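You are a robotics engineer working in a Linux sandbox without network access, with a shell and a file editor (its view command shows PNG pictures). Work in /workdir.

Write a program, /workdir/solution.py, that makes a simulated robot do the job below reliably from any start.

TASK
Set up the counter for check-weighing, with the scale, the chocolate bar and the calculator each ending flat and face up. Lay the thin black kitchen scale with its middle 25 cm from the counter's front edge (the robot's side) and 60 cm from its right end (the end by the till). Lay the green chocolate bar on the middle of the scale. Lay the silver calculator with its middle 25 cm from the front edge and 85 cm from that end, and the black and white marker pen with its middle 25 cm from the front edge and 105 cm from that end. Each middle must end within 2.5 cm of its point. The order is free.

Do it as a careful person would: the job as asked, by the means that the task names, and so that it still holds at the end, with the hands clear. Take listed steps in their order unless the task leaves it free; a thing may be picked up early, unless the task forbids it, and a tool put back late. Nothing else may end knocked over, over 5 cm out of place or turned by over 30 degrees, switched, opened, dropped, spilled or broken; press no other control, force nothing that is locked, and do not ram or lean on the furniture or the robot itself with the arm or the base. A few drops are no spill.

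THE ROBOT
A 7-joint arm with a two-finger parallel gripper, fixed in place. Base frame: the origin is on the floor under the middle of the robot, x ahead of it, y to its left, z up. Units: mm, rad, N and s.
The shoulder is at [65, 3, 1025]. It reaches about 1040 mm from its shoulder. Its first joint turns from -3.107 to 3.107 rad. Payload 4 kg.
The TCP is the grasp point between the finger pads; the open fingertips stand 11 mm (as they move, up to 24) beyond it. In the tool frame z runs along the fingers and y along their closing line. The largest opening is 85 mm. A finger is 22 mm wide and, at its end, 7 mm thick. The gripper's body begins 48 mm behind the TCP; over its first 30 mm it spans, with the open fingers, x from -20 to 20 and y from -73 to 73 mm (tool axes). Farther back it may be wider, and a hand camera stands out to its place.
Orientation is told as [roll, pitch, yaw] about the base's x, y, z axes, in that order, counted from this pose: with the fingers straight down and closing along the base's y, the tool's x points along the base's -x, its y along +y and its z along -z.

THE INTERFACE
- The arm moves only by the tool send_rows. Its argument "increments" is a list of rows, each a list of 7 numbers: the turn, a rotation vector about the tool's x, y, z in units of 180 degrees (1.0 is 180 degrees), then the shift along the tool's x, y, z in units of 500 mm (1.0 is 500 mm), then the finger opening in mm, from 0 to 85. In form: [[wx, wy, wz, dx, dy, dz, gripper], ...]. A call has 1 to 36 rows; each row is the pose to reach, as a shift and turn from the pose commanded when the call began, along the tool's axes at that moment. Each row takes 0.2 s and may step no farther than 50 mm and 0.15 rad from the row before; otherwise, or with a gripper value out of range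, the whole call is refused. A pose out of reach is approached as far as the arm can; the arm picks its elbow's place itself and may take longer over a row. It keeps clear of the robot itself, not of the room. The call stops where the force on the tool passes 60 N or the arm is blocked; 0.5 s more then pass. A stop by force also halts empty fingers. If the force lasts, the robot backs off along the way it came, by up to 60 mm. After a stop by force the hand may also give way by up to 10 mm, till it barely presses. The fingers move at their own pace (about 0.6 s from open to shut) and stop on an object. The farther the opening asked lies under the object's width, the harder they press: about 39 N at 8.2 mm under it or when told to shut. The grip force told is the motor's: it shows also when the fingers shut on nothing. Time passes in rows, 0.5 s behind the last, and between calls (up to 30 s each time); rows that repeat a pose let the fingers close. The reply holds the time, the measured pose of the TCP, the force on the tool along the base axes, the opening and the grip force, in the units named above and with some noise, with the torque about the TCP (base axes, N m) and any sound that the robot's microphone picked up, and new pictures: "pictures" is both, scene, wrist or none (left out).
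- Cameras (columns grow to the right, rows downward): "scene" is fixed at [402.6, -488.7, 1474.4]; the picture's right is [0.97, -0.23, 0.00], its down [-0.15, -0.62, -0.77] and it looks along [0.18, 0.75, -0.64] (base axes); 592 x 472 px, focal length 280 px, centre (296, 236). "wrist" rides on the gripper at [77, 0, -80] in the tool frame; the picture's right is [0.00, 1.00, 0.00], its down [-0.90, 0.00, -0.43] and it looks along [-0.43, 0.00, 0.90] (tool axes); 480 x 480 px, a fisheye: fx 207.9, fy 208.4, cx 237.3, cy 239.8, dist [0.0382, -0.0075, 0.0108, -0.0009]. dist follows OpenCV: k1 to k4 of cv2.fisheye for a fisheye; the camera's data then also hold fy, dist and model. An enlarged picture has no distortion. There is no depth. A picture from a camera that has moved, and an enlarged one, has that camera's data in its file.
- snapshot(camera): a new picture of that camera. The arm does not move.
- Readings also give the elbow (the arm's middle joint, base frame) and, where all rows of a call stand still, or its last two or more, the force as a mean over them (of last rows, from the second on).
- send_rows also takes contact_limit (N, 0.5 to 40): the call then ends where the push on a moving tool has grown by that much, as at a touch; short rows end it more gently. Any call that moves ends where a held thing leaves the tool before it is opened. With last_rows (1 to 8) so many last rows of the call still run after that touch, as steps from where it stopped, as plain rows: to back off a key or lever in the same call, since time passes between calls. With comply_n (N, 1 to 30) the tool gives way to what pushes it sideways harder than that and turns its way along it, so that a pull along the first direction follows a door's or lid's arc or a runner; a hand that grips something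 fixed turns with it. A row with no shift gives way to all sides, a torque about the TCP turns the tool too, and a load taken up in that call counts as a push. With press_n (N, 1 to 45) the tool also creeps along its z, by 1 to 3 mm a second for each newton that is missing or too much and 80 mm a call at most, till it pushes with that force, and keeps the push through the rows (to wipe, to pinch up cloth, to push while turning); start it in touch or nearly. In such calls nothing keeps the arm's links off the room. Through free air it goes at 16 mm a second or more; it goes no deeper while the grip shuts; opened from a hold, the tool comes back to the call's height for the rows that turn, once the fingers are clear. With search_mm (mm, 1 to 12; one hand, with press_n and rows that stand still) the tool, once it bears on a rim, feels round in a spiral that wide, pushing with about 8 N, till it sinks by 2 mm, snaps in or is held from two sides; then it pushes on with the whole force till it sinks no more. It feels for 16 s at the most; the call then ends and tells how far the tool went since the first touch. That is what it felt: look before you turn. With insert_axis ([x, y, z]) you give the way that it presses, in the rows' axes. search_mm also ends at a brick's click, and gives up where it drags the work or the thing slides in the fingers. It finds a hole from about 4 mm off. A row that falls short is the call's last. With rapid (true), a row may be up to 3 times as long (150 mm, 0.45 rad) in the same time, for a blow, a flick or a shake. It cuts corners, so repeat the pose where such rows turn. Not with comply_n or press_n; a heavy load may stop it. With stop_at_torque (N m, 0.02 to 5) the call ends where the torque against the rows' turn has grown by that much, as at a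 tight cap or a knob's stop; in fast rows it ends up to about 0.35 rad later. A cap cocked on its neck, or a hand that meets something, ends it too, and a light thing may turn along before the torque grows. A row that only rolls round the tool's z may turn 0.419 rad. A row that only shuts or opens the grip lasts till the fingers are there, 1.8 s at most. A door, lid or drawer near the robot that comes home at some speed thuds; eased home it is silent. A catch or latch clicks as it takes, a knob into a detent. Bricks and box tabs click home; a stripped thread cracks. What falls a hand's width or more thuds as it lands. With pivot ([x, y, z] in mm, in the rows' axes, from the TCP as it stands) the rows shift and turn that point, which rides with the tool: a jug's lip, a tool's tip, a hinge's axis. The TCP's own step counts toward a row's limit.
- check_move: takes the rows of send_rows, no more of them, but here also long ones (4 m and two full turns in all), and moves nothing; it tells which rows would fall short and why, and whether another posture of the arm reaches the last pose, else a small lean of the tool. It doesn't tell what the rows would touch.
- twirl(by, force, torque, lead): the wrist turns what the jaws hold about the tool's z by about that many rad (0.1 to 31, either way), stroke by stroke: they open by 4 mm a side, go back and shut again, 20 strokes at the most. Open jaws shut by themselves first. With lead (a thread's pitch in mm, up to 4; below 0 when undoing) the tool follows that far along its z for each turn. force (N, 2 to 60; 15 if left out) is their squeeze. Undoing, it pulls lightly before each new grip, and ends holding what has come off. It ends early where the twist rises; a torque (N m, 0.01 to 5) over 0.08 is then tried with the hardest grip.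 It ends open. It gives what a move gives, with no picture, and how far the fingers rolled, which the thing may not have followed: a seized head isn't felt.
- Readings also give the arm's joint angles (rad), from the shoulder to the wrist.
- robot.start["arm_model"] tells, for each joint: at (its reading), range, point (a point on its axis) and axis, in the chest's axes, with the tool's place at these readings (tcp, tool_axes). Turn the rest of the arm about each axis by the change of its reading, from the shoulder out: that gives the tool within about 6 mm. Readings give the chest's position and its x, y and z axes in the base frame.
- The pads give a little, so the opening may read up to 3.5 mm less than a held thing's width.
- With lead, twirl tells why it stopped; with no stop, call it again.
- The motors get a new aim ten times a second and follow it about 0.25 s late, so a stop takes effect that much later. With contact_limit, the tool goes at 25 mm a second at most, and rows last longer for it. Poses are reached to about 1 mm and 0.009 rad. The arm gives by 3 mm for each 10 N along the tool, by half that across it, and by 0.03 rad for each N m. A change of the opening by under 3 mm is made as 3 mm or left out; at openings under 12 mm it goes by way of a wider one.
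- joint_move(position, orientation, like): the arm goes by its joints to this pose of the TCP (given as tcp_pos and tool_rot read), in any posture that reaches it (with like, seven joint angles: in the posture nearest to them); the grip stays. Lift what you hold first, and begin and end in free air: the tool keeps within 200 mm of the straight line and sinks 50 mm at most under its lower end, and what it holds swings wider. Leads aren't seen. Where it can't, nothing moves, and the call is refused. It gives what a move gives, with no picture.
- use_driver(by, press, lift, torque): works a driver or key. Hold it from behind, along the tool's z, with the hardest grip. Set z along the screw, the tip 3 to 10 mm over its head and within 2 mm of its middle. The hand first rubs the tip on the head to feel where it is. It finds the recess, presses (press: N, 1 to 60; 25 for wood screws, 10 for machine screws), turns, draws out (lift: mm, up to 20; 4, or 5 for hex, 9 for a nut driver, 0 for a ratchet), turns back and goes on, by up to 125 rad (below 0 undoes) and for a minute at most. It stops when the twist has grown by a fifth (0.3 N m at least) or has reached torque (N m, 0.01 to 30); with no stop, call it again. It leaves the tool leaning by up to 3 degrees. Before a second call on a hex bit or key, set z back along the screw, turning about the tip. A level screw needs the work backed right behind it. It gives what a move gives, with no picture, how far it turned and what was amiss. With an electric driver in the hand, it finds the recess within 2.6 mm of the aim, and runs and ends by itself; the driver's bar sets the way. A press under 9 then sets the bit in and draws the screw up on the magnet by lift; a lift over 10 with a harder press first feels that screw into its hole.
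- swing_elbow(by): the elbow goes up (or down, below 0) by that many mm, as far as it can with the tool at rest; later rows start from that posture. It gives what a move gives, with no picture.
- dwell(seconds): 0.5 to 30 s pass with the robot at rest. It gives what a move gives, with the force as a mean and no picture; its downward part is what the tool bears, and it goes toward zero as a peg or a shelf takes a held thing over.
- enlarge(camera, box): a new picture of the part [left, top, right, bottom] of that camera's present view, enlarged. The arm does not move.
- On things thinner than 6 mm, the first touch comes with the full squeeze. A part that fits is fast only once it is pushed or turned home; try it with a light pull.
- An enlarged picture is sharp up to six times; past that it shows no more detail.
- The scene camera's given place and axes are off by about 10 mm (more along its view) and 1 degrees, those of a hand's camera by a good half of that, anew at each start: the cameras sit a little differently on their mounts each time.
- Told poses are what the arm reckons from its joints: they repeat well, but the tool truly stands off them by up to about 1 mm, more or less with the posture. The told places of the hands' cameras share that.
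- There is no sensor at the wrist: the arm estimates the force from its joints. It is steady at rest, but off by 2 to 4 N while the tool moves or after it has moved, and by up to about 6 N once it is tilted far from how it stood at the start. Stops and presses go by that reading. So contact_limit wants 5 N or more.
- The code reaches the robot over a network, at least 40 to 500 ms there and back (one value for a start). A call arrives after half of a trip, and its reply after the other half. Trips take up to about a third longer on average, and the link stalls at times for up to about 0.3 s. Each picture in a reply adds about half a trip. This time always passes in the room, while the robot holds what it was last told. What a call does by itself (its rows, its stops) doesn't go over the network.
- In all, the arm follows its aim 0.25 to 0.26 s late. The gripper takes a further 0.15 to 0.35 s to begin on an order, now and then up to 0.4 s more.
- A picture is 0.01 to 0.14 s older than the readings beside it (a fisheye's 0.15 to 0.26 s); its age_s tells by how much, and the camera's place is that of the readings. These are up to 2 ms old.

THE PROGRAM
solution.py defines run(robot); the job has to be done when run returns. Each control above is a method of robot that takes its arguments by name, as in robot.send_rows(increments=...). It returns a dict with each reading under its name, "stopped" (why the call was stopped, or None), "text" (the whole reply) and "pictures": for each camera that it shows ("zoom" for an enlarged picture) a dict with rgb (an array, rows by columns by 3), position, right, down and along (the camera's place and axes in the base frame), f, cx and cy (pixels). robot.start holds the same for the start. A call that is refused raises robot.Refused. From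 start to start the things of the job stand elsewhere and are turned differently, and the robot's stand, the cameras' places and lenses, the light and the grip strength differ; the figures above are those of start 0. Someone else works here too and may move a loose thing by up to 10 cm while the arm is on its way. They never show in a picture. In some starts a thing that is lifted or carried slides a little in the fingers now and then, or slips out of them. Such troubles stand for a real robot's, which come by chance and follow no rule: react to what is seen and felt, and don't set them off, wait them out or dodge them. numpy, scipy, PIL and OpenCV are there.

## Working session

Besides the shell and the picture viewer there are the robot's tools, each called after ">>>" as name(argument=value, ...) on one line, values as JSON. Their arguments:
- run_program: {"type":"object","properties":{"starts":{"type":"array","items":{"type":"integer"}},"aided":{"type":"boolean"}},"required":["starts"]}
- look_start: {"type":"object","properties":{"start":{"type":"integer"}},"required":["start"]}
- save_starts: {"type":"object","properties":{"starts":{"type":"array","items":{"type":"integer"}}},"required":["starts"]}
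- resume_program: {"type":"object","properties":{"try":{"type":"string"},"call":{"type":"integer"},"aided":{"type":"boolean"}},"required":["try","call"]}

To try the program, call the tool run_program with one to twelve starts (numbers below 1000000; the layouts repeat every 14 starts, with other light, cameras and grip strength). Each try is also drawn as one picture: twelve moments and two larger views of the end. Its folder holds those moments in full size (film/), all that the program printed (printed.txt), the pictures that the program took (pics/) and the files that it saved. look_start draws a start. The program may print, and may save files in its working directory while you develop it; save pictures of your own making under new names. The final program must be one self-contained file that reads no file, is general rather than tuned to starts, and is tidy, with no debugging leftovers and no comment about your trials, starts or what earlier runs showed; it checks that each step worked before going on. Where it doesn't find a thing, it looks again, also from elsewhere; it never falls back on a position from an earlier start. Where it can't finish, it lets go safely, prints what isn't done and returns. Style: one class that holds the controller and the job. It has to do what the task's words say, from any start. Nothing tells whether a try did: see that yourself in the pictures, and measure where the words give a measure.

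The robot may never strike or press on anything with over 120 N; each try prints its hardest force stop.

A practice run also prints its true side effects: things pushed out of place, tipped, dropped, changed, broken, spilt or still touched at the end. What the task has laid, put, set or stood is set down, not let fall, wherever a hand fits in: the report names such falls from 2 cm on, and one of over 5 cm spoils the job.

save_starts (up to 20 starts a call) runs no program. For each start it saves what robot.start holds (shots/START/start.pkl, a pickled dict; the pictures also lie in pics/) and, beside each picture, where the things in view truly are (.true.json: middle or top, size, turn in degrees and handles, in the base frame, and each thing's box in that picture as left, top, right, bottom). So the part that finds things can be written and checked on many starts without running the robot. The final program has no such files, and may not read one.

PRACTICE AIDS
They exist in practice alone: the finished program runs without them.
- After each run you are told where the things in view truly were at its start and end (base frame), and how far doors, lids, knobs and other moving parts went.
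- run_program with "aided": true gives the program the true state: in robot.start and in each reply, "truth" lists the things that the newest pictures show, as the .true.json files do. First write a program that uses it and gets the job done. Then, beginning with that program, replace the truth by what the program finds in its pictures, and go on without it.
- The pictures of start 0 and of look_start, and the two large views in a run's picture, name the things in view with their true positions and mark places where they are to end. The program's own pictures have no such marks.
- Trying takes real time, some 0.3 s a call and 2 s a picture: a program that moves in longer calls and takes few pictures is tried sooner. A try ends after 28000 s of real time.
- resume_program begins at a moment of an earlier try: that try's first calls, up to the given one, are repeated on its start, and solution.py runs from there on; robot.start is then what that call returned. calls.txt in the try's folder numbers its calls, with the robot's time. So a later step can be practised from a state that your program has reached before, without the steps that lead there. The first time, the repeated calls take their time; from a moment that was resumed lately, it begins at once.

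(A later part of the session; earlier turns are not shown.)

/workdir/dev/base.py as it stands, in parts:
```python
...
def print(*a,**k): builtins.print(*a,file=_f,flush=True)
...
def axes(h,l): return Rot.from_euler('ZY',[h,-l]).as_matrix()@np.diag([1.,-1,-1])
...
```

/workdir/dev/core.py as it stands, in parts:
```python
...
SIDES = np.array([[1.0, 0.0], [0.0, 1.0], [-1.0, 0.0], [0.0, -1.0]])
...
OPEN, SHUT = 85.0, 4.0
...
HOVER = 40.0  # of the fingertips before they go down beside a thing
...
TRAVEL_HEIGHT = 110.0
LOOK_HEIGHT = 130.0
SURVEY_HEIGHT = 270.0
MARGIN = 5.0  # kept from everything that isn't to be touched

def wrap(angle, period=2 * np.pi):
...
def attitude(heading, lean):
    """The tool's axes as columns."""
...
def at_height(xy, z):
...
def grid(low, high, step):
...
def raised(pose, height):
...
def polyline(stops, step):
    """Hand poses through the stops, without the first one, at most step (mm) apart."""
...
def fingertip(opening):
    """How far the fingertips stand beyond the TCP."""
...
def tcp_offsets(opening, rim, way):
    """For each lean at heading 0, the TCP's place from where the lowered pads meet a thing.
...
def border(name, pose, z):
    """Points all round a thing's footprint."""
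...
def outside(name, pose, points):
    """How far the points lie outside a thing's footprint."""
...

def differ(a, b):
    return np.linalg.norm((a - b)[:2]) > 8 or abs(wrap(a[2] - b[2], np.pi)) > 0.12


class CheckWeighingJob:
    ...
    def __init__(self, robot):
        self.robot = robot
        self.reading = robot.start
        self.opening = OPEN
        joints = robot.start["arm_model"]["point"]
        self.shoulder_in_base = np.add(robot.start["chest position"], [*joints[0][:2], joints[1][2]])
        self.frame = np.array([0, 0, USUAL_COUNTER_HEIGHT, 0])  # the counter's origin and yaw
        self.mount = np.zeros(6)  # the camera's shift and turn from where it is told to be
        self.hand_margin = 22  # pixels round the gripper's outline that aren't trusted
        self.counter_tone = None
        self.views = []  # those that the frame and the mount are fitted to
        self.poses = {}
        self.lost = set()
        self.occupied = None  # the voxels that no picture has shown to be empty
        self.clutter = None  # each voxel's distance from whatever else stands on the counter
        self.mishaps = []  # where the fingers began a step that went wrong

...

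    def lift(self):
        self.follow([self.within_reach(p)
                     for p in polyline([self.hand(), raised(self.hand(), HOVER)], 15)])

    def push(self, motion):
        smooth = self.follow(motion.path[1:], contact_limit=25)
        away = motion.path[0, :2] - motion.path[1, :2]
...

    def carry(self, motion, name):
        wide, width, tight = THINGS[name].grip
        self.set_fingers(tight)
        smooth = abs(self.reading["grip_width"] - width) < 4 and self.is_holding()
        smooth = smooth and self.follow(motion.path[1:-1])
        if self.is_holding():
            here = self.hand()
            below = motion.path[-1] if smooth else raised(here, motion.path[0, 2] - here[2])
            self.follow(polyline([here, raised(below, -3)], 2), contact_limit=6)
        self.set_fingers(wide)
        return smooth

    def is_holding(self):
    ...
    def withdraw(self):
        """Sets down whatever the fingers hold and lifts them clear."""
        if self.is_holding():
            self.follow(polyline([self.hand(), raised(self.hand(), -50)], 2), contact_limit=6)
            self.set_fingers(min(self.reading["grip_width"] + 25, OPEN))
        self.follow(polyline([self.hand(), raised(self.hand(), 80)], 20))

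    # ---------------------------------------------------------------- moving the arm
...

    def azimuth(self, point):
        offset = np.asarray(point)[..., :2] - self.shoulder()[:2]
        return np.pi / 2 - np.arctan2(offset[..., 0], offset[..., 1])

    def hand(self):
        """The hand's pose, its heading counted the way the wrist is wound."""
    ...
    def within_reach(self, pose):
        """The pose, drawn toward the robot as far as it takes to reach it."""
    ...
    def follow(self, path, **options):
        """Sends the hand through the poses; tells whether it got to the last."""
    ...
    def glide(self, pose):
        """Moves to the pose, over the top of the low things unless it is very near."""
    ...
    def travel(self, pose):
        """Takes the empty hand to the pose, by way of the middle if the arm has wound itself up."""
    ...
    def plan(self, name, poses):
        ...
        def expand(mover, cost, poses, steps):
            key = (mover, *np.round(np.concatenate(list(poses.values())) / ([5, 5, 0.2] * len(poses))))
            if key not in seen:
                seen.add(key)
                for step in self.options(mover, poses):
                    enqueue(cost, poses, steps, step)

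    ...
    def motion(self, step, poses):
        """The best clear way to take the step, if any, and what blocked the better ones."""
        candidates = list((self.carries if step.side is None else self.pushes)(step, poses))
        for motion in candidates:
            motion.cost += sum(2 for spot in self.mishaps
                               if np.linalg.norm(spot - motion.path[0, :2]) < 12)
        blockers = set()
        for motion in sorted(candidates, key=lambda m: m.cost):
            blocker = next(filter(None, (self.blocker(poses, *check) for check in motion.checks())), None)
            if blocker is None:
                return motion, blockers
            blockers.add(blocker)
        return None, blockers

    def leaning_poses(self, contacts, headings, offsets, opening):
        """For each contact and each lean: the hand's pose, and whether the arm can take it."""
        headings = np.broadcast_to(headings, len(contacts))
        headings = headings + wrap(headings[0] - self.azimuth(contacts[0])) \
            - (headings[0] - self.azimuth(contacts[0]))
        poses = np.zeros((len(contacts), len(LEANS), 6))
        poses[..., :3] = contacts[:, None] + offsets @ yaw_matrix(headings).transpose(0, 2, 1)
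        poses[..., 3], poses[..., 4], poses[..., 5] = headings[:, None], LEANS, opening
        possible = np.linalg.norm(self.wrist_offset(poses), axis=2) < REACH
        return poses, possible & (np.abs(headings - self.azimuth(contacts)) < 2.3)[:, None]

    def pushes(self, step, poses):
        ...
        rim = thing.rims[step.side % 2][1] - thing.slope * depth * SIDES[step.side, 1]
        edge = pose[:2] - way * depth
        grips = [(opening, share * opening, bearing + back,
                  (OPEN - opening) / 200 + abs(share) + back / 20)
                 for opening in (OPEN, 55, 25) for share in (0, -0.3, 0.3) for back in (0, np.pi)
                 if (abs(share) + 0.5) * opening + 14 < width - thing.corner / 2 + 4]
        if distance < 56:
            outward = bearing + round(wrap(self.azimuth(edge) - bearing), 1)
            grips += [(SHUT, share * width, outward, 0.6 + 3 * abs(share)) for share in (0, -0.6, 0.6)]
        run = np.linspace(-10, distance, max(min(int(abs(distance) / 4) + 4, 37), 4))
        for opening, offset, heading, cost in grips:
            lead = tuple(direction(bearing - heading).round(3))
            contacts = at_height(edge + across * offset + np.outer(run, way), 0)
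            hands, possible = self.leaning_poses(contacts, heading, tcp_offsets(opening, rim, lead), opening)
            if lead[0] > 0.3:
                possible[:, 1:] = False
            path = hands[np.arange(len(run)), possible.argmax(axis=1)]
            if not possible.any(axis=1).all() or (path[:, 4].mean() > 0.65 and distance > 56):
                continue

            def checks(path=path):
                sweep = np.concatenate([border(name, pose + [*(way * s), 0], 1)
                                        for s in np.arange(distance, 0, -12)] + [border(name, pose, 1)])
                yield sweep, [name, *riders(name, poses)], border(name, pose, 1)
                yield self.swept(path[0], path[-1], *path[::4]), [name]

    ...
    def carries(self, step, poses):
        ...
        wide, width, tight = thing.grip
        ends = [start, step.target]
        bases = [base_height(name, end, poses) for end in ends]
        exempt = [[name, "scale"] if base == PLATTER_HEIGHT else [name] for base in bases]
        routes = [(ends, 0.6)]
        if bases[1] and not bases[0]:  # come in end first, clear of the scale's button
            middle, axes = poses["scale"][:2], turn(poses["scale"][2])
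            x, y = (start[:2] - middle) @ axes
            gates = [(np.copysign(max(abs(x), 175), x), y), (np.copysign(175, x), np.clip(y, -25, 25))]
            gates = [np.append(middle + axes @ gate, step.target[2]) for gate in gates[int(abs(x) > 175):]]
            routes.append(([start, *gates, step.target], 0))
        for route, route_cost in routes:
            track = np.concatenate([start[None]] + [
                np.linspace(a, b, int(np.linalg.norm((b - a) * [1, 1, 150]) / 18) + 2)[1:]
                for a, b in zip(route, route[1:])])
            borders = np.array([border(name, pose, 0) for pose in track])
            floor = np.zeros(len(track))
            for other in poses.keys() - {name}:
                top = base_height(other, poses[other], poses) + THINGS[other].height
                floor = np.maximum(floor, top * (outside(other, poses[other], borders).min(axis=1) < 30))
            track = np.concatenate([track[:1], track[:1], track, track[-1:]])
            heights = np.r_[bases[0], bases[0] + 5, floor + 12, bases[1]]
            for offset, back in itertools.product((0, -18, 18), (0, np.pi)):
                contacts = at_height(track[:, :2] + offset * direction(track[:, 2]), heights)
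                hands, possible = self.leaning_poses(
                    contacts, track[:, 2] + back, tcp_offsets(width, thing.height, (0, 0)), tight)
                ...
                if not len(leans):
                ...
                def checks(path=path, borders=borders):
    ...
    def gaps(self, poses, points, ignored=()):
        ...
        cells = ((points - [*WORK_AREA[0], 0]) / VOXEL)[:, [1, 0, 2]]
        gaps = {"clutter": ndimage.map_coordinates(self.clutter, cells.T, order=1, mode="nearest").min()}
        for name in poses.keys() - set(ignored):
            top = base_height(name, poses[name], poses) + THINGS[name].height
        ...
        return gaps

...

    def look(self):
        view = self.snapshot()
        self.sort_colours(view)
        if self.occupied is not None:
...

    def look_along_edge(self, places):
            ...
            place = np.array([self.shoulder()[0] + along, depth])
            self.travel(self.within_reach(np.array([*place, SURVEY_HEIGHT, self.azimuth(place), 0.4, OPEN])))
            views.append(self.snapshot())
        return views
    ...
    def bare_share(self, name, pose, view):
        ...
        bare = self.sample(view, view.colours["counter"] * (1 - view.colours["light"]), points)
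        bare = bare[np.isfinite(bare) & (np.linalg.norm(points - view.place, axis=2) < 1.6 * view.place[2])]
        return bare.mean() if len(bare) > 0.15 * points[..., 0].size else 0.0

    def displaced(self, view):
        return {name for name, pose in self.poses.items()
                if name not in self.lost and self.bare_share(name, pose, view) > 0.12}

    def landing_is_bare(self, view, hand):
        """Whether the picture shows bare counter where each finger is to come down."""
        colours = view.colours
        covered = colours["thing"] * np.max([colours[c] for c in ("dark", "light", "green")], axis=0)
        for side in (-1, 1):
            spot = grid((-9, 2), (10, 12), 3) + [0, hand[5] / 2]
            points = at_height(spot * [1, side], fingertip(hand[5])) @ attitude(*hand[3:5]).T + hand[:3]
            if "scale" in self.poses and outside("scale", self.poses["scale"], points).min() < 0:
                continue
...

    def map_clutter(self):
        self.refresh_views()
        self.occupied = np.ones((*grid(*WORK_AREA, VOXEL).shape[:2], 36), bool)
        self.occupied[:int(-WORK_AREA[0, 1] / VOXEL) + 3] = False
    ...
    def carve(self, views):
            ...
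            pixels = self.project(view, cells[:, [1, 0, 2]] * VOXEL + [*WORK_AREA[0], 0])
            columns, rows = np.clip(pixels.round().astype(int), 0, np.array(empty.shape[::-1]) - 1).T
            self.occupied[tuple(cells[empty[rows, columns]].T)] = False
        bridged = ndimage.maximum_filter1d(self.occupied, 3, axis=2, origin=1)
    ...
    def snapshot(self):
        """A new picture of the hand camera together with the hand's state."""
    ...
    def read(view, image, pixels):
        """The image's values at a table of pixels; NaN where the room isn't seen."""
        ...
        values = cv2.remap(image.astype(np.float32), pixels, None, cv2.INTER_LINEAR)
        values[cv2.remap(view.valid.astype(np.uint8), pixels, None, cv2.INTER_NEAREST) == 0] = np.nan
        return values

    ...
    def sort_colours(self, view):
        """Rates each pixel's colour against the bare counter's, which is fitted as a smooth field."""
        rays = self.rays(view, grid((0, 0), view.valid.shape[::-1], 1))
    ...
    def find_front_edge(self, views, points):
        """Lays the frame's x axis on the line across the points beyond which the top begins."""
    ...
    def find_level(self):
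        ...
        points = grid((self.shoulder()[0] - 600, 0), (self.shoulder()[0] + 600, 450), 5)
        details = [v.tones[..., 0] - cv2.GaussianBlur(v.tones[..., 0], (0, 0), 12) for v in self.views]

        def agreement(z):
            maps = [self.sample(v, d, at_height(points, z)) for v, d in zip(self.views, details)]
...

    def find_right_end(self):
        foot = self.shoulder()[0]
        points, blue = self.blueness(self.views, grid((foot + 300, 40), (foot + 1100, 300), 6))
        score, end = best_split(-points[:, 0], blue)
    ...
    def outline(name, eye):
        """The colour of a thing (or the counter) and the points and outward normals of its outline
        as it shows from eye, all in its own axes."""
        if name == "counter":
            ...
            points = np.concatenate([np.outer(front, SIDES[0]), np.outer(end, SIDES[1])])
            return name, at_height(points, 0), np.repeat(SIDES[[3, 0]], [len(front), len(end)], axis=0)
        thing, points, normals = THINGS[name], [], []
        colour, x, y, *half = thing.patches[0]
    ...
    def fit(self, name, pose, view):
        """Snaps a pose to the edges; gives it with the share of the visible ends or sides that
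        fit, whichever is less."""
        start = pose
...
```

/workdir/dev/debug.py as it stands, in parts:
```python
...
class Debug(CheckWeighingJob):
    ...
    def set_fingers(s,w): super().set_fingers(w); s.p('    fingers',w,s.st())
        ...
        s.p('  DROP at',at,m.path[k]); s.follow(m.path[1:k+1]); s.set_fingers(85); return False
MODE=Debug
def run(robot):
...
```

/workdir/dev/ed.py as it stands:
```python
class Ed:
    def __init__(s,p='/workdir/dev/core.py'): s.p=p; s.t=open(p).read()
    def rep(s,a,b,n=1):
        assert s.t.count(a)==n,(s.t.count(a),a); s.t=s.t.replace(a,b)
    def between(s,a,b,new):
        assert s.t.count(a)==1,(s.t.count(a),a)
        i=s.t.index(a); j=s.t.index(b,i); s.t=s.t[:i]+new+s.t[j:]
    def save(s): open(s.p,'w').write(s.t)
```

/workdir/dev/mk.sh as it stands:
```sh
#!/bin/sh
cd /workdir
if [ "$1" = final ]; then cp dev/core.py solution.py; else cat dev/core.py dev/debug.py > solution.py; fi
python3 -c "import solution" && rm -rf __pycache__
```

```bash
cd /workdir && cat > /tmp/e.py <<'EOF'
import sys; sys.path.insert(0,'/workdir/dev')
from ed import Ed
e=Ed()
e.rep('''        joints = robot.start["arm_model"]["point"]
        self.shoulder_in_base = np.add(robot.start["chest position"], [*joints[0][:2], joints[1][2]])
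''','''        first, second = robot.start["arm_model"]["point"][:2]
        self.shoulder_in_base = np.add(robot.start["chest position"], [*first[:2], second[2]])
''')
e.rep('''    def lift(self):
        self.follow([self.within_reach(p)
                     for p in polyline([self.hand(), raised(self.hand(), HOVER)], 15)])

    def push(self, motion):
''','''    def lift(self, height=HOVER, step=15):
        path = polyline([self.hand(), raised(self.hand(), height)], step)
        self.follow([self.within_reach(pose) for pose in path])

    def push(self, motion):
        """Slides the thing along and backs off it; tells whether the push went through."""
''')
e.rep('''    def carry(self, motion, name):
''','''    def carry(self, motion, name):
        """Grips the thing, carries it and sets it down; tells whether it was held all the way."""
''')
e.rep('''        self.follow(polyline([self.hand(), raised(self.hand(), 80)], 20))
''','''        self.lift(2 * HOVER)
''')
e.rep('''        here = self.hand()
        if here[2] < 170:
            self.follow([self.within_reach(p) for p in polyline([here, raised(here, 170 - here[2])], 35)])
''','''        if self.hand()[2] < SWING_HEIGHT:
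            self.lift(SWING_HEIGHT - self.hand()[2], 35)
''')
e.rep('''LOOK_HEIGHT = 130.0
''','''LOOK_HEIGHT = 130.0
SWING_HEIGHT = 170.0  # for moves by the joints, which may sink on the way
''')
e.rep('''            key = (mover, *np.round(np.concatenate(list(poses.values())) / ([5, 5, 0.2] * len(poses))))
''','''            key = (mover, *np.round(np.array(list(poses.values())) / [5, 5, 0.2]).flat)
''')
e.rep('''            blocker = next(filter(None, (self.blocker(poses, *check) for check in motion.checks())), None)
            if blocker is None:
''','''            verdicts = (self.blocker(poses, *check) for check in motion.checks())
            blocker = next(filter(None, verdicts), None)
            if blocker is None:
''')
e.rep('''        headings = np.broadcast_to(headings, len(contacts))
        headings = headings + wrap(headings[0] - self.azimuth(contacts[0])) \\
            - (headings[0] - self.azimuth(contacts[0]))
''','''        headings = np.broadcast_to(headings, len(contacts))
        winding = headings[0] - self.azimuth(contacts[0])
        headings = headings + wrap(winding) - winding
''')
e.rep('''            grips += [(SHUT, share * width, outward, 0.6 + 3 * abs(share)) for share in (0, -0.6, 0.6)]
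''','''            grips += [(SHUT, share * width, outward, 0.6 + 3 * abs(share))
                      for share in (0, -0.6, 0.6)]
''')
e.rep('''            hands, possible = self.leaning_poses(contacts, heading, tcp_offsets(opening, rim, lead), opening)
''','''            hands, possible = self.leaning_poses(
                contacts, heading, tcp_offsets(opening, rim, lead), opening)
''')
e.rep('''                sweep = np.concatenate([border(name, pose + [*(way * s), 0], 1)
                                        for s in np.arange(distance, 0, -12)] + [border(name, pose, 1)])
''','''                sweep = np.concatenate([border(name, pose + [*(way * s), 0], 1)
                                        for s in [*np.arange(distance, 0, -12), 0]])
''')
e.rep('''            gates = [(np.copysign(max(abs(x), 175), x), y), (np.copysign(175, x), np.clip(y, -25, 25))]
            gates = [np.append(middle + axes @ gate, step.target[2]) for gate in gates[int(abs(x) > 175):]]
''','''            beside = np.copysign(175, x)
            gates = [(beside, y)] * int(abs(x) <= 175) + [(beside, np.clip(y, -25, 25))]
            gates = [np.append(middle + axes @ gate, step.target[2]) for gate in gates]
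''')
e.rep('''                floor = np.maximum(floor, top * (outside(other, poses[other], borders).min(axis=1) < 30))
''','''                near = outside(other, poses[other], borders).min(axis=1) < 30
                floor = np.maximum(floor, top * near)
''')
e.rep('''        gaps = {"clutter": ndimage.map_coordinates(self.clutter, cells.T, order=1, mode="nearest").min()}
''','''        distances = ndimage.map_coordinates(self.clutter, cells.T, order=1, mode="nearest")
        gaps = {"clutter": distances.min()}
''')
e.rep('''            self.travel(self.within_reach(np.array([*place, SURVEY_HEIGHT, self.azimuth(place), 0.4, OPEN])))
''','''            pose = np.array([*place, SURVEY_HEIGHT, self.azimuth(place), 0.4, OPEN])
            self.travel(self.within_reach(pose))
''')
e.rep('''                here = self.hand()
                self.glide(np.array([*here[:2], SURVEY_HEIGHT, self.azimuth(here) + swing, 0.3, OPEN]))
            view = self.snapshot()
            if self.find_front_edge([view], view.place[:2] + grid((-400, -400), (400, 400), 8)) > 0.5:
                break
''','''                here = self.hand()[:2]
                self.glide(np.array([*here, SURVEY_HEIGHT, self.azimuth(here) + swing, 0.3, OPEN]))
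            view = self.snapshot()
            below = view.place[:2] + grid((-400, -400), (400, 400), 8)
            if self.find_front_edge([view], below) > 0.5:
                break
''')
e.rep('''        bare = bare[np.isfinite(bare) & (np.linalg.norm(points - view.place, axis=2) < 1.6 * view.place[2])]
''','''        near = np.linalg.norm(points - view.place, axis=2) < 1.6 * view.place[2]
        bare = bare[np.isfinite(bare) & near]
''')
e.rep('''        colours = view.colours
        covered = colours["thing"] * np.max([colours[c] for c in ("dark", "light", "green")], axis=0)
        for side in (-1, 1):
            spot = grid((-9, 2), (10, 12), 3) + [0, hand[5] / 2]
            points = at_height(spot * [1, side], fingertip(hand[5])) @ attitude(*hand[3:5]).T + hand[:3]
''','''        covered = np.max([view.colours[c] for c in ("dark", "light", "green")], axis=0)
        covered *= view.colours["thing"]
        for side in (-1, 1):
            spot = (grid((-9, 2), (10, 12), 3) + [0, hand[5] / 2]) * [1, side]
            points = at_height(spot, fingertip(hand[5])) @ attitude(*hand[3:5]).T + hand[:3]
''')
e.rep('''            columns, rows = np.clip(pixels.round().astype(int), 0, np.array(empty.shape[::-1]) - 1).T
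''','''            columns, rows = pixels.round().astype(int).clip(0, np.array(empty.shape[::-1]) - 1).T
''')
e.rep('''        values[cv2.remap(view.valid.astype(np.uint8), pixels, None, cv2.INTER_NEAREST) == 0] = np.nan
''','''        valid = cv2.remap(view.valid.astype(np.uint8), pixels, None, cv2.INTER_NEAREST)
        values[valid == 0] = np.nan
''')
e.rep('''Rates each pixel's colour against the bare counter's, which is fitted as a smooth field.''','''Rates each pixel's colour against the bare counter's, fitted as a smooth field.''')
e.rep('''        details = [v.tones[..., 0] - cv2.GaussianBlur(v.tones[..., 0], (0, 0), 12) for v in self.views]
''','''        details = [v.tones[..., 0] - cv2.GaussianBlur(v.tones[..., 0], (0, 0), 12)
                   for v in self.views]
''')
e.rep('''            return name, at_height(points, 0), np.repeat(SIDES[[3, 0]], [len(front), len(end)], axis=0)
''','''            normals = np.repeat(SIDES[[3, 0]], [len(front), len(end)], axis=0)
            return name, at_height(points, 0), normals
''')
# docstrings
e.rep('''    def displaced(self, view):
''','''    def displaced(self, view):
        """The things that the picture shows to have left their places."""
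''')
e.rep('''    def azimuth(self, point):
''','''    def azimuth(self, point):
        """The heading that faces from the shoulder to the point."""
''')
e.rep('''    def map_clutter(self):
''','''    def map_clutter(self):
        """Takes all room over the counter as occupied that the views don't show to be empty."""
''')
e.rep('''    def find_right_end(self):
''','''    def find_right_end(self):
        """Shifts the frame's origin along the front edge to where the top ends."""
''')
e.rep('''    def look(self):
''','''    def look(self):
        """Takes a picture from where the hand is and notes the room that it shows to be empty."""
''')
e.rep('''def differ(a, b):
''','''def differ(a, b):
    """Whether two poses of a thing are too far apart for a plan made for one to suit the other."""
''')
e.rep('''        """The colour of a thing (or the counter) and the points and outward normals of its outline
        as it shows from eye, all in its own axes."""''','''        """The colour of a thing (or the counter), and its outline as it shows from eye.

        The outline is given as points and outward normals; all is in the thing's own axes.
        """''')
e.rep('''        """Snaps a pose to the edges; gives it with the share of the visible ends or sides that
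        fit, whichever is less."""''','''        """Snaps a pose to the edges.

        Gives it with the share of the visible ends or sides that fit, whichever is less.
        """''')
e.save()
EOF
python3 /tmp/e.py && awk 'length>100 {print FILENAME":"NR": "$0}' dev/core.py; python3 - <<'EOF'
import ast,re
src=open('/workdir/dev/core.py').read()
t=ast.parse(src)
names=[n.name for n in ast.walk(t) if isinstance(n,ast.FunctionDef)]+[x.id for n in t.body if isinstance(n,ast.Assign) for tt in n.targets for x in ast.walk(tt) if isinstance(x,ast.Name)]
for n in names:
    if len(re.findall(r'\b'+n+r'\b',src))<2: print('unused',n)
EOF
```

```text
unused __init__
```

```bash
cd /workdir && python3 - <<'EOF'
p='dev/debug.py'; t=open(p).read()
t=t.replace("MODE=Debug",'''class Thrower(Debug):
    def carry(s,m,n):
        if n!='pen' or s.robot.start['joint angles'][0]>1.8: return super().carry(m,n)
        s.set_fingers(12); s.follow(m.path[1:6]); raise ValueError('test')
MODE=Thrower''')
open(p,'w').write(t)
EOF
dev/mk.sh; ls runs | tail -3
```

```text
015_start105
015_start106
015_start107
```

>>> run_program(starts=[102], aided=true)

```text
start 102: the program ran to its end; ended at 174 s after 84 calls; force stops 0; side effects: none; picture: runs/016_start102/film.png
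truly, at the start (base frame, mm): kitchen scale middle [469.0, 317.0, 929.0], turned -45.0 degrees; packing counter top [576.0, 541.0, 920.0], turned -45.0 degrees; chocolate bar middle [776.0, -66.0, 926.0], turned -45.0 degrees; calculator middle [268.0, 429.0, 930.0], turned -45.0 degrees; marker pen middle [82.0, 578.0, 929.0], turned -45.0 degrees; kitchen scale tare button middle [447.0, 218.0, 939.0], slid to -0.0 (shut 0.0, open 2.0); stationery drawer middle [359.0, 337.0, 828.0], slid to 0.0 (shut 0.0, open 250.0)
truly, at the end (base frame, mm): kitchen scale middle [577.0, 315.0, 929.0], turned -43.0 degrees; packing counter top [576.0, 541.0, 920.0], turned -45.0 degrees; chocolate bar middle [776.0, -66.0, 926.0], turned -45.0 degrees; calculator middle [402.0, 492.0, 930.0], turned -45.0 degrees; marker pen middle [132.0, 593.0, 929.0], turned -45.0 degrees
truly, parts that move: kitchen scale tare button slides from 0 (shut) to 2 (open) mm: -0 at the start, -0 to -0 on the way, -0 at the end; stationery drawer slides from 0 (shut) to 250 (open) mm: 0 at the start, 0 to 0 on the way, 0 at the end; stapler arm turns from 0 (shut) to 9 (open) degrees: -0 at the start, -0 to -0 on the way, -0 at the end
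Had to stop: test
Not done: the pen isn't in its place.
Not done: the bar isn't in its place.
```

```bash
cd /workdir && sed -i 's/^MODE=Thrower/MODE=Debug/' dev/debug.py && dev/mk.sh final && cmp solution.py dev/core.py && wc -l solution.py
```

```text
1162 solution.py
```

>>> run_program(starts=[210,211,212,213,214,215,216])

```text
start 210: the program ran to its end; ended at 193 s after 111 calls; force stops 0; side effects: none; picture: runs/017_start210/film.png
truly, at the start (base frame, mm): kitchen scale middle [665.0, 360.0, 929.0], turned -45.0 degrees; packing counter top [576.0, 541.0, 920.0], turned -45.0 degrees; chocolate bar middle [622.0, 31.0, 926.0], turned -45.0 degrees; calculator middle [309.0, 421.0, 930.0], turned -45.0 degrees; marker pen middle [152.0, 605.0, 929.0], turned -45.0 degrees; spares drawer middle [37.0, 659.0, 828.0], slid to 0.0 (shut 0.0, open 250.0)
truly, at the end (base frame, mm): kitchen scale middle [582.0, 307.0, 929.0], turned -45.0 degrees; packing counter top [576.0, 541.0, 920.0], turned -45.0 degrees; chocolate bar middle [583.0, 308.0, 944.0], turned -45.0 degrees; calculator middle [405.0, 488.0, 930.0], turned -44.0 degrees; marker pen middle [262.0, 631.0, 929.0], turned -45.0 degrees; kitchen scale tare button middle [560.0, 208.0, 939.0], slid to -0.0 (shut 0.0, open 2.0)
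truly, parts that move: spares drawer slides from 0 (shut) to 250 (open) mm: 0 at the start, 0 to 0 on the way, 0 at the end; stationery drawer slides from 0 (shut) to 250 (open) mm: 0 at the start, 0 to 0 on the way, 0 at the end; kitchen scale tare button slides from 0 (shut) to 2 (open) mm: -0 at the start, -0 to -0 on the way, -0 at the end; cleaning drawer slides from 0 (shut) to 250 (open) mm: 0 at the start, 0 to 0 on the way, 0 at the end; stapler arm turns from 0 (shut) to 9 (open) degrees: -0 at the start, -0 to -0 on the way, -0 at the end

start 211: the program ran to its end; ended at 164 s after 93 calls; force stops 0; side effects: none; picture: runs/017_start211/film.png
truly, at the start (base frame, mm): kitchen scale middle [599.0, 142.0, 929.0], turned -45.0 degrees; packing counter top [576.0, 541.0, 920.0], turned -45.0 degrees; chocolate bar middle [708.0, -91.0, 926.0], turned -45.0 degrees; calculator middle [293.0, 380.0, 930.0], turned -45.0 degrees; marker pen middle [209.0, 518.0, 929.0], turned -45.0 degrees; spares drawer middle [37.0, 659.0, 828.0], slid to 0.0 (shut 0.0, open 250.0); stationery drawer middle [359.0, 337.0, 828.0], slid to 0.0 (shut 0.0, open 250.0)
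truly, at the end (base frame, mm): kitchen scale middle [576.0, 307.0, 929.0], turned -46.0 degrees; packing counter top [576.0, 541.0, 920.0], turned -45.0 degrees; chocolate bar middle [575.0, 306.0, 944.0], turned -46.0 degrees; calculator middle [401.0, 488.0, 930.0], turned -45.0 degrees; marker pen middle [259.0, 628.0, 929.0], turned -45.0 degrees; kitchen scale tare button middle [553.0, 207.0, 939.0], slid to -0.0 (shut 0.0, open 2.0)
truly, parts that move: spares drawer slides from 0 (shut) to 250 (open) mm: 0 at the start, 0 to 0 on the way, 0 at the end; stationery drawer slides from 0 (shut) to 250 (open) mm: 0 at the start, 0 to 0 on the way, 0 at the end; kitchen scale tare button slides from 0 (shut) to 2 (open) mm: -0 at the start, -0 to -0 on the way, -0 at the end; cleaning drawer slides from 0 (shut) to 250 (open) mm: 0 at the start, 0 to 0 on the way, 0 at the end; stapler arm turns from 0 (shut) to 9 (open) degrees: -0 at the start, -0 to -0 on the way, -0 at the end

start 212: the program ran to its end; ended at 180 s after 108 calls; force stops 0; side effects: none; picture: runs/017_start212/film.png
truly, at the start (base frame, mm): kitchen scale middle [505.0, 146.0, 929.0], turned -45.0 degrees; packing counter top [576.0, 470.0, 920.0], turned -45.0 degrees; chocolate bar middle [719.0, -114.0, 926.0], turned -45.0 degrees; calculator middle [295.0, 311.0, 930.0], turned -45.0 degrees; marker pen middle [184.0, 478.0, 929.0], turned -45.0 degrees; stationery drawer middle [358.0, 267.0, 828.0], slid to 0.0 (shut 0.0, open 250.0)
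truly, at the end (base frame, mm): kitchen scale middle [581.0, 237.0, 929.0], turned -46.0 degrees; packing counter top [576.0, 470.0, 920.0], turned -45.0 degrees; chocolate bar middle [579.0, 236.0, 944.0], turned -47.0 degrees; calculator middle [401.0, 416.0, 930.0], turned -45.0 degrees; marker pen middle [258.0, 558.0, 929.0], turned -45.0 degrees; kitchen scale tare button middle [557.0, 138.0, 939.0], slid to -0.0 (shut 0.0, open 2.0)
truly, parts that move: stationery drawer slides from 0 (shut) to 250 (open) mm: 0 at the start, 0 to 0 on the way, 0 at the end; kitchen scale tare button slides from 0 (shut) to 2 (open) mm: -0 at the start, -0 to -0 on the way, -0 at the end

start 213: the program ran to its end; ended at 189 s after 104 calls; force stops 0; side effects: none; picture: runs/017_start213/film.png
truly, at the start (base frame, mm): kitchen scale middle [472.0, 252.0, 929.0], turned -45.0 degrees; packing counter top [611.0, 506.0, 920.0], turned -45.0 degrees; chocolate bar middle [721.0, 89.0, 926.0], turned -45.0 degrees; calculator middle [353.0, 390.0, 930.0], turned -45.0 degrees; marker pen middle [261.0, 486.0, 929.0], turned -45.0 degrees; kitchen scale tare button middle [450.0, 152.0, 939.0], slid to -0.0 (shut 0.0, open 2.0); stationery drawer middle [394.0, 302.0, 828.0], slid to 0.0 (shut 0.0, open 250.0)
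truly, at the end (base frame, mm): kitchen scale middle [612.0, 278.0, 929.0], turned -45.0 degrees; packing counter top [611.0, 506.0, 920.0], turned -45.0 degrees; chocolate bar middle [612.0, 277.0, 944.0], turned -46.0 degrees; calculator middle [438.0, 452.0, 930.0], turned -46.0 degrees; marker pen middle [294.0, 594.0, 929.0], turned -45.0 degrees; kitchen scale tare button middle [589.0, 178.0, 939.0], slid to -0.0 (shut 0.0, open 2.0); stationery drawer middle [394.0, 302.0, 828.0], slid to 0.0 (shut 0.0, open 250.0)
truly, parts that move: kitchen scale tare button slides from 0 (shut) to 2 (open) mm: -0 at the start, -0 to -0 on the way, -0 at the end; stationery drawer slides from 0 (shut) to 250 (open) mm: 0 at the start, 0 to 0 on the way, 0 at the end; cleaning drawer slides from 0 (shut) to 250 (open) mm: 0 at the start, 0 to 0 on the way, 0 at the end; spares drawer slides from 0 (shut) to 250 (open) mm: 0 at the start, 0 to 0 on the way, 0 at the end; stapler arm turns from 0 (shut) to 9 (open) degrees: -0 at the start, -0 to -0 on the way, -0 at the end

start 214: the program ran to its end; ended at 209 s after 104 calls; force stops 0; side effects: none; picture: runs/017_start214/film.png
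truly, at the start (base frame, mm): kitchen scale middle [469.0, 318.0, 929.0], turned -45.0 degrees; packing counter top [576.0, 541.0, 920.0], turned -45.0 degrees; chocolate bar middle [776.0, -65.0, 926.0], turned -45.0 degrees; calculator middle [268.0, 429.0, 930.0], turned -45.0 degrees; marker pen middle [82.0, 578.0, 929.0], turned -45.0 degrees; kitchen scale tare button middle [447.0, 218.0, 939.0], slid to -0.0 (shut 0.0, open 2.0); stationery drawer middle [358.0, 337.0, 828.0], slid to 0.0 (shut 0.0, open 250.0)
truly, at the end (base frame, mm): kitchen scale middle [576.0, 312.0, 929.0], turned -45.0 degrees; packing counter top [576.0, 541.0, 920.0], turned -45.0 degrees; chocolate bar middle [576.0, 312.0, 944.0], turned -45.0 degrees; calculator middle [403.0, 488.0, 930.0], turned -46.0 degrees; marker pen middle [258.0, 628.0, 929.0], turned -45.0 degrees; kitchen scale tare button middle [554.0, 213.0, 939.0], slid to -0.0 (shut 0.0, open 2.0)
truly, parts that move: kitchen scale tare button slides from 0 (shut) to 2 (open) mm: -0 at the start, -0 to -0 on the way, -0 at the end; stationery drawer slides from 0 (shut) to 250 (open) mm: 0 at the start, 0 to 0 on the way, 0 at the end; stapler arm turns from 0 (shut) to 9 (open) degrees: -0 at the start, -0 to -0 on the way, -0 at the end

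start 215: the program ran to its end; ended at 242 s after 105 calls; force stops 0; side effects: none; picture: runs/017_start215/film.png
truly, at the start (base frame, mm): kitchen scale middle [419.0, 267.0, 929.0], turned -45.0 degrees; packing counter top [541.0, 506.0, 920.0], turned -45.0 degrees; chocolate bar middle [674.0, 118.0, 926.0], turned -45.0 degrees; calculator middle [238.0, 407.0, 930.0], turned -45.0 degrees; marker pen middle [105.0, 547.0, 929.0], turned -45.0 degrees; kitchen scale tare button middle [397.0, 168.0, 939.0], slid to -0.0 (shut 0.0, open 2.0); stationery drawer middle [323.0, 302.0, 828.0], slid to 0.0 (shut 0.0, open 250.0)
truly, at the end (base frame, mm): kitchen scale middle [542.0, 277.0, 929.0], turned -45.0 degrees; packing counter top [541.0, 506.0, 920.0], turned -45.0 degrees; chocolate bar middle [542.0, 276.0, 944.0], turned -45.0 degrees; calculator middle [367.0, 453.0, 930.0], turned -45.0 degrees; marker pen middle [225.0, 593.0, 929.0], turned -45.0 degrees; kitchen scale tare button middle [520.0, 177.0, 939.0], slid to -0.0 (shut 0.0, open 2.0)
truly, parts that move: kitchen scale tare button slides from 0 (shut) to 2 (open) mm: -0 at the start, -0 to -0 on the way, -0 at the end; stationery drawer slides from 0 (shut) to 250 (open) mm: 0 at the start, 0 to 0 on the way, 0 at the end; stapler arm turns from 0 (shut) to 9 (open) degrees: -0 at the start, -0 to -0 on the way, -0 at the end

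start 216: the program ran to its end; ended at 208 s after 123 calls; force stops 0; side effects: none; picture: runs/017_start216/film.png
truly, at the start (base frame, mm): kitchen scale middle [296.0, -563.0, 929.0], turned -135.0 degrees; packing counter top [576.0, -612.0, 920.0], turned -135.0 degrees; chocolate bar middle [137.0, -922.0, 926.0], turned -135.0 degrees; calculator middle [472.0, -260.0, 930.0], turned -135.0 degrees; marker pen middle [715.0, -60.0, 929.0], turned -135.0 degrees; stationery drawer middle [373.0, -394.0, 828.0], slid to 0.0 (shut 0.0, open 250.0); kitchen scale tare button middle [196.0, -541.0, 939.0], slid to -0.0 (shut 0.0, open 2.0)
truly, at the end (base frame, mm): kitchen scale middle [347.0, -614.0, 929.0], turned -135.0 degrees; packing counter top [576.0, -612.0, 920.0], turned -135.0 degrees; chocolate bar middle [352.0, -615.0, 944.0], turned -134.0 degrees; calculator middle [524.0, -438.0, 930.0], turned -135.0 degrees; marker pen middle [665.0, -296.0, 929.0], turned -135.0 degrees; stationery drawer middle [373.0, -394.0, 828.0], slid to 0.0 (shut 0.0, open 250.0); kitchen scale tare button middle [247.0, -592.0, 939.0], slid to -0.0 (shut 0.0, open 2.0)
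truly, parts that move: stationery drawer slides from 0 (shut) to 250 (open) mm: 0 at the start, 0 to 0 on the way, 0 at the end; kitchen scale tare button slides from 0 (shut) to 2 (open) mm: -0 at the start, -0 to -0 on the way, -0 at the end; cleaning drawer slides from 0 (shut) to 250 (open) mm: 0 at the start, 0 to 0 on the way, 0 at the end; spares drawer slides from 0 (shut) to 250 (open) mm: 0 at the start, 0 to 0 on the way, 0 at the end; stapler arm turns from 0 (shut) to 9 (open) degrees: -0 at the start, -0 to -0 on the way, -0 at the end
```

>>> run_program(starts=[217,218,219,220,221,222,223])

```text
start 217: the program ran to its end; ended at 210 s after 127 calls; force stops 0; side effects: none; picture: runs/018_start217/film.png
truly, at the start (base frame, mm): kitchen scale middle [541.0, 390.0, 929.0], turned -45.0 degrees; packing counter top [611.0, 577.0, 920.0], turned -45.0 degrees; chocolate bar middle [806.0, 98.0, 926.0], turned -45.0 degrees; calculator middle [324.0, 446.0, 930.0], turned -45.0 degrees; marker pen middle [219.0, 557.0, 929.0], turned -45.0 degrees; kitchen scale tare button middle [519.0, 290.0, 939.0], slid to -0.0 (shut 0.0, open 2.0); stationery drawer middle [394.0, 373.0, 828.0], slid to 0.0 (shut 0.0, open 250.0)
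truly, at the end (base frame, mm): kitchen scale middle [616.0, 348.0, 929.0], turned -42.0 degrees; packing counter top [611.0, 577.0, 920.0], turned -45.0 degrees; chocolate bar middle [617.0, 350.0, 944.0], turned -43.0 degrees; calculator middle [442.0, 524.0, 930.0], turned -45.0 degrees; marker pen middle [297.0, 666.0, 929.0], turned -45.0 degrees; kitchen scale tare button middle [598.0, 248.0, 939.0], slid to -0.0 (shut 0.0, open 2.0); stationery drawer middle [394.0, 373.0, 828.0], slid to 0.0 (shut 0.0, open 250.0)
truly, parts that move: kitchen scale tare button slides from 0 (shut) to 2 (open) mm: -0 at the start, -0 to -0 on the way, -0 at the end; stationery drawer slides from 0 (shut) to 250 (open) mm: 0 at the start, 0 to 0 on the way, 0 at the end; cleaning drawer slides from 0 (shut) to 250 (open) mm: 0 at the start, 0 to 0 on the way, 0 at the end; spares drawer slides from 0 (shut) to 250 (open) mm: 0 at the start, 0 to 0 on the way, 0 at the end; stapler arm turns from 0 (shut) to 9 (open) degrees: -0 at the start, -0 to -0 on the way, -0 at the end

start 218: the program ran to its end; ended at 207 s after 115 calls; force stops 0; side effects: none; picture: runs/018_start218/film.png
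truly, at the start (base frame, mm): kitchen scale middle [593.0, 477.0, 929.0], turned -45.0 degrees; packing counter top [612.0, 576.0, 920.0], turned -45.0 degrees; chocolate bar middle [753.0, -94.0, 926.0], turned -45.0 degrees; calculator middle [347.0, 387.0, 930.0], turned -45.0 degrees; marker pen middle [197.0, 553.0, 929.0], turned -45.0 degrees; stationery drawer middle [394.0, 373.0, 828.0], slid to 0.0 (shut 0.0, open 250.0); spares drawer middle [72.0, 694.0, 828.0], slid to 0.0 (shut 0.0, open 250.0)
truly, at the end (base frame, mm): kitchen scale middle [615.0, 348.0, 929.0], turned -46.0 degrees; packing counter top [612.0, 576.0, 920.0], turned -45.0 degrees; chocolate bar middle [615.0, 348.0, 944.0], turned -47.0 degrees; calculator middle [438.0, 522.0, 930.0], turned -45.0 degrees; marker pen middle [295.0, 664.0, 929.0], turned -45.0 degrees; kitchen scale tare button middle [592.0, 249.0, 939.0], slid to -0.0 (shut 0.0, open 2.0); stationery drawer middle [394.0, 373.0, 828.0], slid to 0.0 (shut 0.0, open 250.0)
truly, parts that move: stationery drawer slides from 0 (shut) to 250 (open) mm: 0 at the start, 0 to 0 on the way, 0 at the end; spares drawer slides from 0 (shut) to 250 (open) mm: 0 at the start, 0 to 0 on the way, 0 at the end; kitchen scale tare button slides from 0 (shut) to 2 (open) mm: -0 at the start, -0 to -0 on the way, -0 at the end; cleaning drawer slides from 0 (shut) to 250 (open) mm: 0 at the start, 0 to 0 on the way, 0 at the end; stapler arm turns from 0 (shut) to 9 (open) degrees: -0 at the start, -0 to -0 on the way, -0 at the end

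start 219: the program ran to its end; ended at 229 s after 115 calls; force stops 0; side effects: none; picture: runs/018_start219/film.png
truly, at the start (base frame, mm): kitchen scale middle [435.0, 376.0, 929.0], turned -45.0 degrees; packing counter top [576.0, 541.0, 920.0], turned -45.0 degrees; chocolate bar middle [650.0, -56.0, 926.0], turned -45.0 degrees; calculator middle [258.0, 468.0, 930.0], turned -45.0 degrees; marker pen middle [112.0, 560.0, 929.0], turned -45.0 degrees; kitchen scale tare button middle [413.0, 276.0, 939.0], slid to -0.0 (shut 0.0, open 2.0); stationery drawer middle [358.0, 337.0, 828.0], slid to 0.0 (shut 0.0, open 250.0)
truly, at the end (base frame, mm): kitchen scale middle [577.0, 313.0, 929.0], turned -45.0 degrees; packing counter top [576.0, 541.0, 920.0], turned -45.0 degrees; chocolate bar middle [576.0, 314.0, 944.0], turned -46.0 degrees; calculator middle [401.0, 491.0, 930.0], turned -45.0 degrees; marker pen middle [259.0, 630.0, 929.0], turned -45.0 degrees; kitchen scale tare button middle [554.0, 214.0, 939.0], slid to -0.0 (shut 0.0, open 2.0)
truly, parts that move: kitchen scale tare button slides from 0 (shut) to 2 (open) mm: -0 at the start, -0 to -0 on the way, -0 at the end; stationery drawer slides from 0 (shut) to 250 (open) mm: 0 at the start, 0 to 0 on the way, 0 at the end; stapler arm turns from 0 (shut) to 9 (open) degrees: -0 at the start, -0 to -0 on the way, -0 at the end; cleaning drawer slides from 0 (shut) to 250 (open) mm: 0 at the start, 0 to 0 on the way, 0 at the end

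start 220: the program ran to its end; ended at 180 s after 104 calls; force stops 0; side effects: none; picture: runs/018_start220/film.png
truly, at the start (base frame, mm): kitchen scale middle [655.0, 417.0, 929.0], turned -45.0 degrees; packing counter top [612.0, 576.0, 920.0], turned -45.0 degrees; chocolate bar middle [837.0, 138.0, 926.0], turned -45.0 degrees; calculator middle [398.0, 387.0, 930.0], turned -45.0 degrees; marker pen middle [148.0, 586.0, 929.0], turned -45.0 degrees; stationery drawer middle [394.0, 373.0, 828.0], slid to 0.0 (shut 0.0, open 250.0)
truly, at the end (base frame, mm): kitchen scale middle [617.0, 352.0, 929.0], turned -45.0 degrees; packing counter top [612.0, 576.0, 920.0], turned -45.0 degrees; chocolate bar middle [616.0, 353.0, 944.0], turned -45.0 degrees; calculator middle [439.0, 524.0, 930.0], turned -45.0 degrees; marker pen middle [297.0, 664.0, 929.0], turned -45.0 degrees; kitchen scale tare button middle [595.0, 252.0, 939.0], slid to -0.0 (shut 0.0, open 2.0)
truly, parts that move: stationery drawer slides from 0 (shut) to 250 (open) mm: 0 at the start, 0 to 0 on the way, 0 at the end; kitchen scale tare button slides from 0 (shut) to 2 (open) mm: -0 at the start, -0 to -0 on the way, -0 at the end; cleaning drawer slides from 0 (shut) to 250 (open) mm: 0 at the start, 0 to 0 on the way, 0 at the end; stapler arm turns from 0 (shut) to 9 (open) degrees: -0 at the start, -0 to -0 on the way, -0 at the end

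start 221: the program ran to its end; ended at 209 s after 104 calls; force stops 0; side effects: none; picture: runs/018_start221/film.png
truly, at the start (base frame, mm): kitchen scale middle [530.0, 267.0, 929.0], turned -45.0 degrees; packing counter top [576.0, 612.0, 920.0], turned -45.0 degrees; chocolate bar middle [711.0, 59.0, 926.0], turned -45.0 degrees; calculator middle [297.0, 571.0, 930.0], turned -45.0 degrees; marker pen middle [115.0, 725.0, 929.0], turned -45.0 degrees; kitchen scale tare button middle [508.0, 167.0, 939.0], slid to -0.0 (shut 0.0, open 2.0); stationery drawer middle [359.0, 408.0, 828.0], slid to 0.0 (shut 0.0, open 250.0)
truly, at the end (base frame, mm): kitchen scale middle [582.0, 381.0, 929.0], turned -46.0 degrees; packing counter top [576.0, 612.0, 920.0], turned -45.0 degrees; chocolate bar middle [582.0, 383.0, 944.0], turned -46.0 degrees; calculator middle [405.0, 561.0, 930.0], turned -45.0 degrees; marker pen middle [263.0, 701.0, 929.0], turned -45.0 degrees; kitchen scale tare button middle [559.0, 281.0, 939.0], slid to -0.0 (shut 0.0, open 2.0); stationery drawer middle [359.0, 408.0, 828.0], slid to 0.0 (shut 0.0, open 250.0)
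truly, parts that move: kitchen scale tare button slides from 0 (shut) to 2 (open) mm: -0 at the start, -0 to -0 on the way, -0 at the end; stationery drawer slides from 0 (shut) to 250 (open) mm: 0 at the start, 0 to 0 on the way, 0 at the end; spares drawer slides from 0 (shut) to 250 (open) mm: 0 at the start, 0 to 0 on the way, 0 at the end; stapler arm turns from 0 (shut) to 9 (open) degrees: -0 at the start, -0 to -0 on the way, -0 at the end

start 222: the program ran to its end; ended at 238 s after 110 calls; force stops 0; side effects: none; picture: runs/018_start222/film.png
truly, at the start (base frame, mm): kitchen scale middle [506.0, 335.0, 929.0], turned -45.0 degrees; packing counter top [576.0, 541.0, 920.0], turned -45.0 degrees; chocolate bar middle [758.0, -61.0, 926.0], turned -45.0 degrees; calculator middle [194.0, 433.0, 930.0], turned -45.0 degrees; marker pen middle [49.0, 605.0, 929.0], turned -45.0 degrees; spares drawer middle [37.0, 659.0, 828.0], slid to 0.0 (shut 0.0, open 250.0); stationery drawer middle [359.0, 337.0, 828.0], slid to 0.0 (shut 0.0, open 250.0)
truly, at the end (base frame, mm): kitchen scale middle [579.0, 312.0, 929.0], turned -44.0 degrees; packing counter top [576.0, 541.0, 920.0], turned -45.0 degrees; chocolate bar middle [579.0, 314.0, 944.0], turned -45.0 degrees; calculator middle [406.0, 486.0, 930.0], turned -46.0 degrees; marker pen middle [262.0, 629.0, 929.0], turned -45.0 degrees; kitchen scale tare button middle [559.0, 212.0, 939.0], slid to -0.0 (shut 0.0, open 2.0); stationery drawer middle [359.0, 337.0, 828.0], slid to 0.0 (shut 0.0, open 250.0)
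truly, parts that move: spares drawer slides from 0 (shut) to 250 (open) mm: 0 at the start, 0 to 0 on the way, 0 at the end; stationery drawer slides from 0 (shut) to 250 (open) mm: 0 at the start, 0 to 0 on the way, 0 at the end; kitchen scale tare button slides from 0 (shut) to 2 (open) mm: -0 at the start, -0 to -0 on the way, -0 at the end; cleaning drawer slides from 0 (shut) to 250 (open) mm: 0 at the start, 0 to 0 on the way, 0 at the end; stapler arm turns from 0 (shut) to 9 (open) degrees: -0 at the start, -0 to -0 on the way, -0 at the end

start 223: the program ran to its end; ended at 204 s after 104 calls; force stops 0; side effects: none; picture: runs/018_start223/film.png
truly, at the start (base frame, mm): kitchen scale middle [500.0, 405.0, 929.0], turned -45.0 degrees; packing counter top [576.0, 541.0, 920.0], turned -45.0 degrees; chocolate bar middle [747.0, 20.0, 926.0], turned -45.0 degrees; calculator middle [294.0, 484.0, 930.0], turned -45.0 degrees; marker pen middle [154.0, 601.0, 929.0], turned -45.0 degrees; kitchen scale tare button middle [479.0, 305.0, 939.0], slid to -0.0 (shut 0.0, open 2.0); stationery drawer middle [358.0, 337.0, 828.0], slid to 0.0 (shut 0.0, open 250.0); cleaning drawer middle [680.0, 16.0, 828.0], slid to 0.0 (shut 0.0, open 250.0)
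truly, at the end (base frame, mm): kitchen scale middle [579.0, 313.0, 929.0], turned -45.0 degrees; packing counter top [576.0, 541.0, 920.0], turned -45.0 degrees; chocolate bar middle [580.0, 314.0, 944.0], turned -45.0 degrees; calculator middle [403.0, 488.0, 930.0], turned -45.0 degrees; marker pen middle [261.0, 629.0, 929.0], turned -45.0 degrees; kitchen scale tare button middle [557.0, 213.0, 939.0], slid to -0.0 (shut 0.0, open 2.0); stationery drawer middle [358.0, 337.0, 828.0], slid to 0.0 (shut 0.0, open 250.0)
truly, parts that move: kitchen scale tare button slides from 0 (shut) to 2 (open) mm: -0 at the start, -0 to -0 on the way, -0 at the end; stationery drawer slides from 0 (shut) to 250 (open) mm: 0 at the start, 0 to 0 on the way, 0 at the end; cleaning drawer slides from 0 (shut) to 250 (open) mm: 0 at the start, 0 to 0 on the way, 0 at the end; spares drawer slides from 0 (shut) to 250 (open) mm: 0 at the start, 0 to 0 on the way, 0 at the end; stapler arm turns from 0 (shut) to 9 (open) degrees: -0 at the start, -0 to -0 on the way, -0 at the end
```

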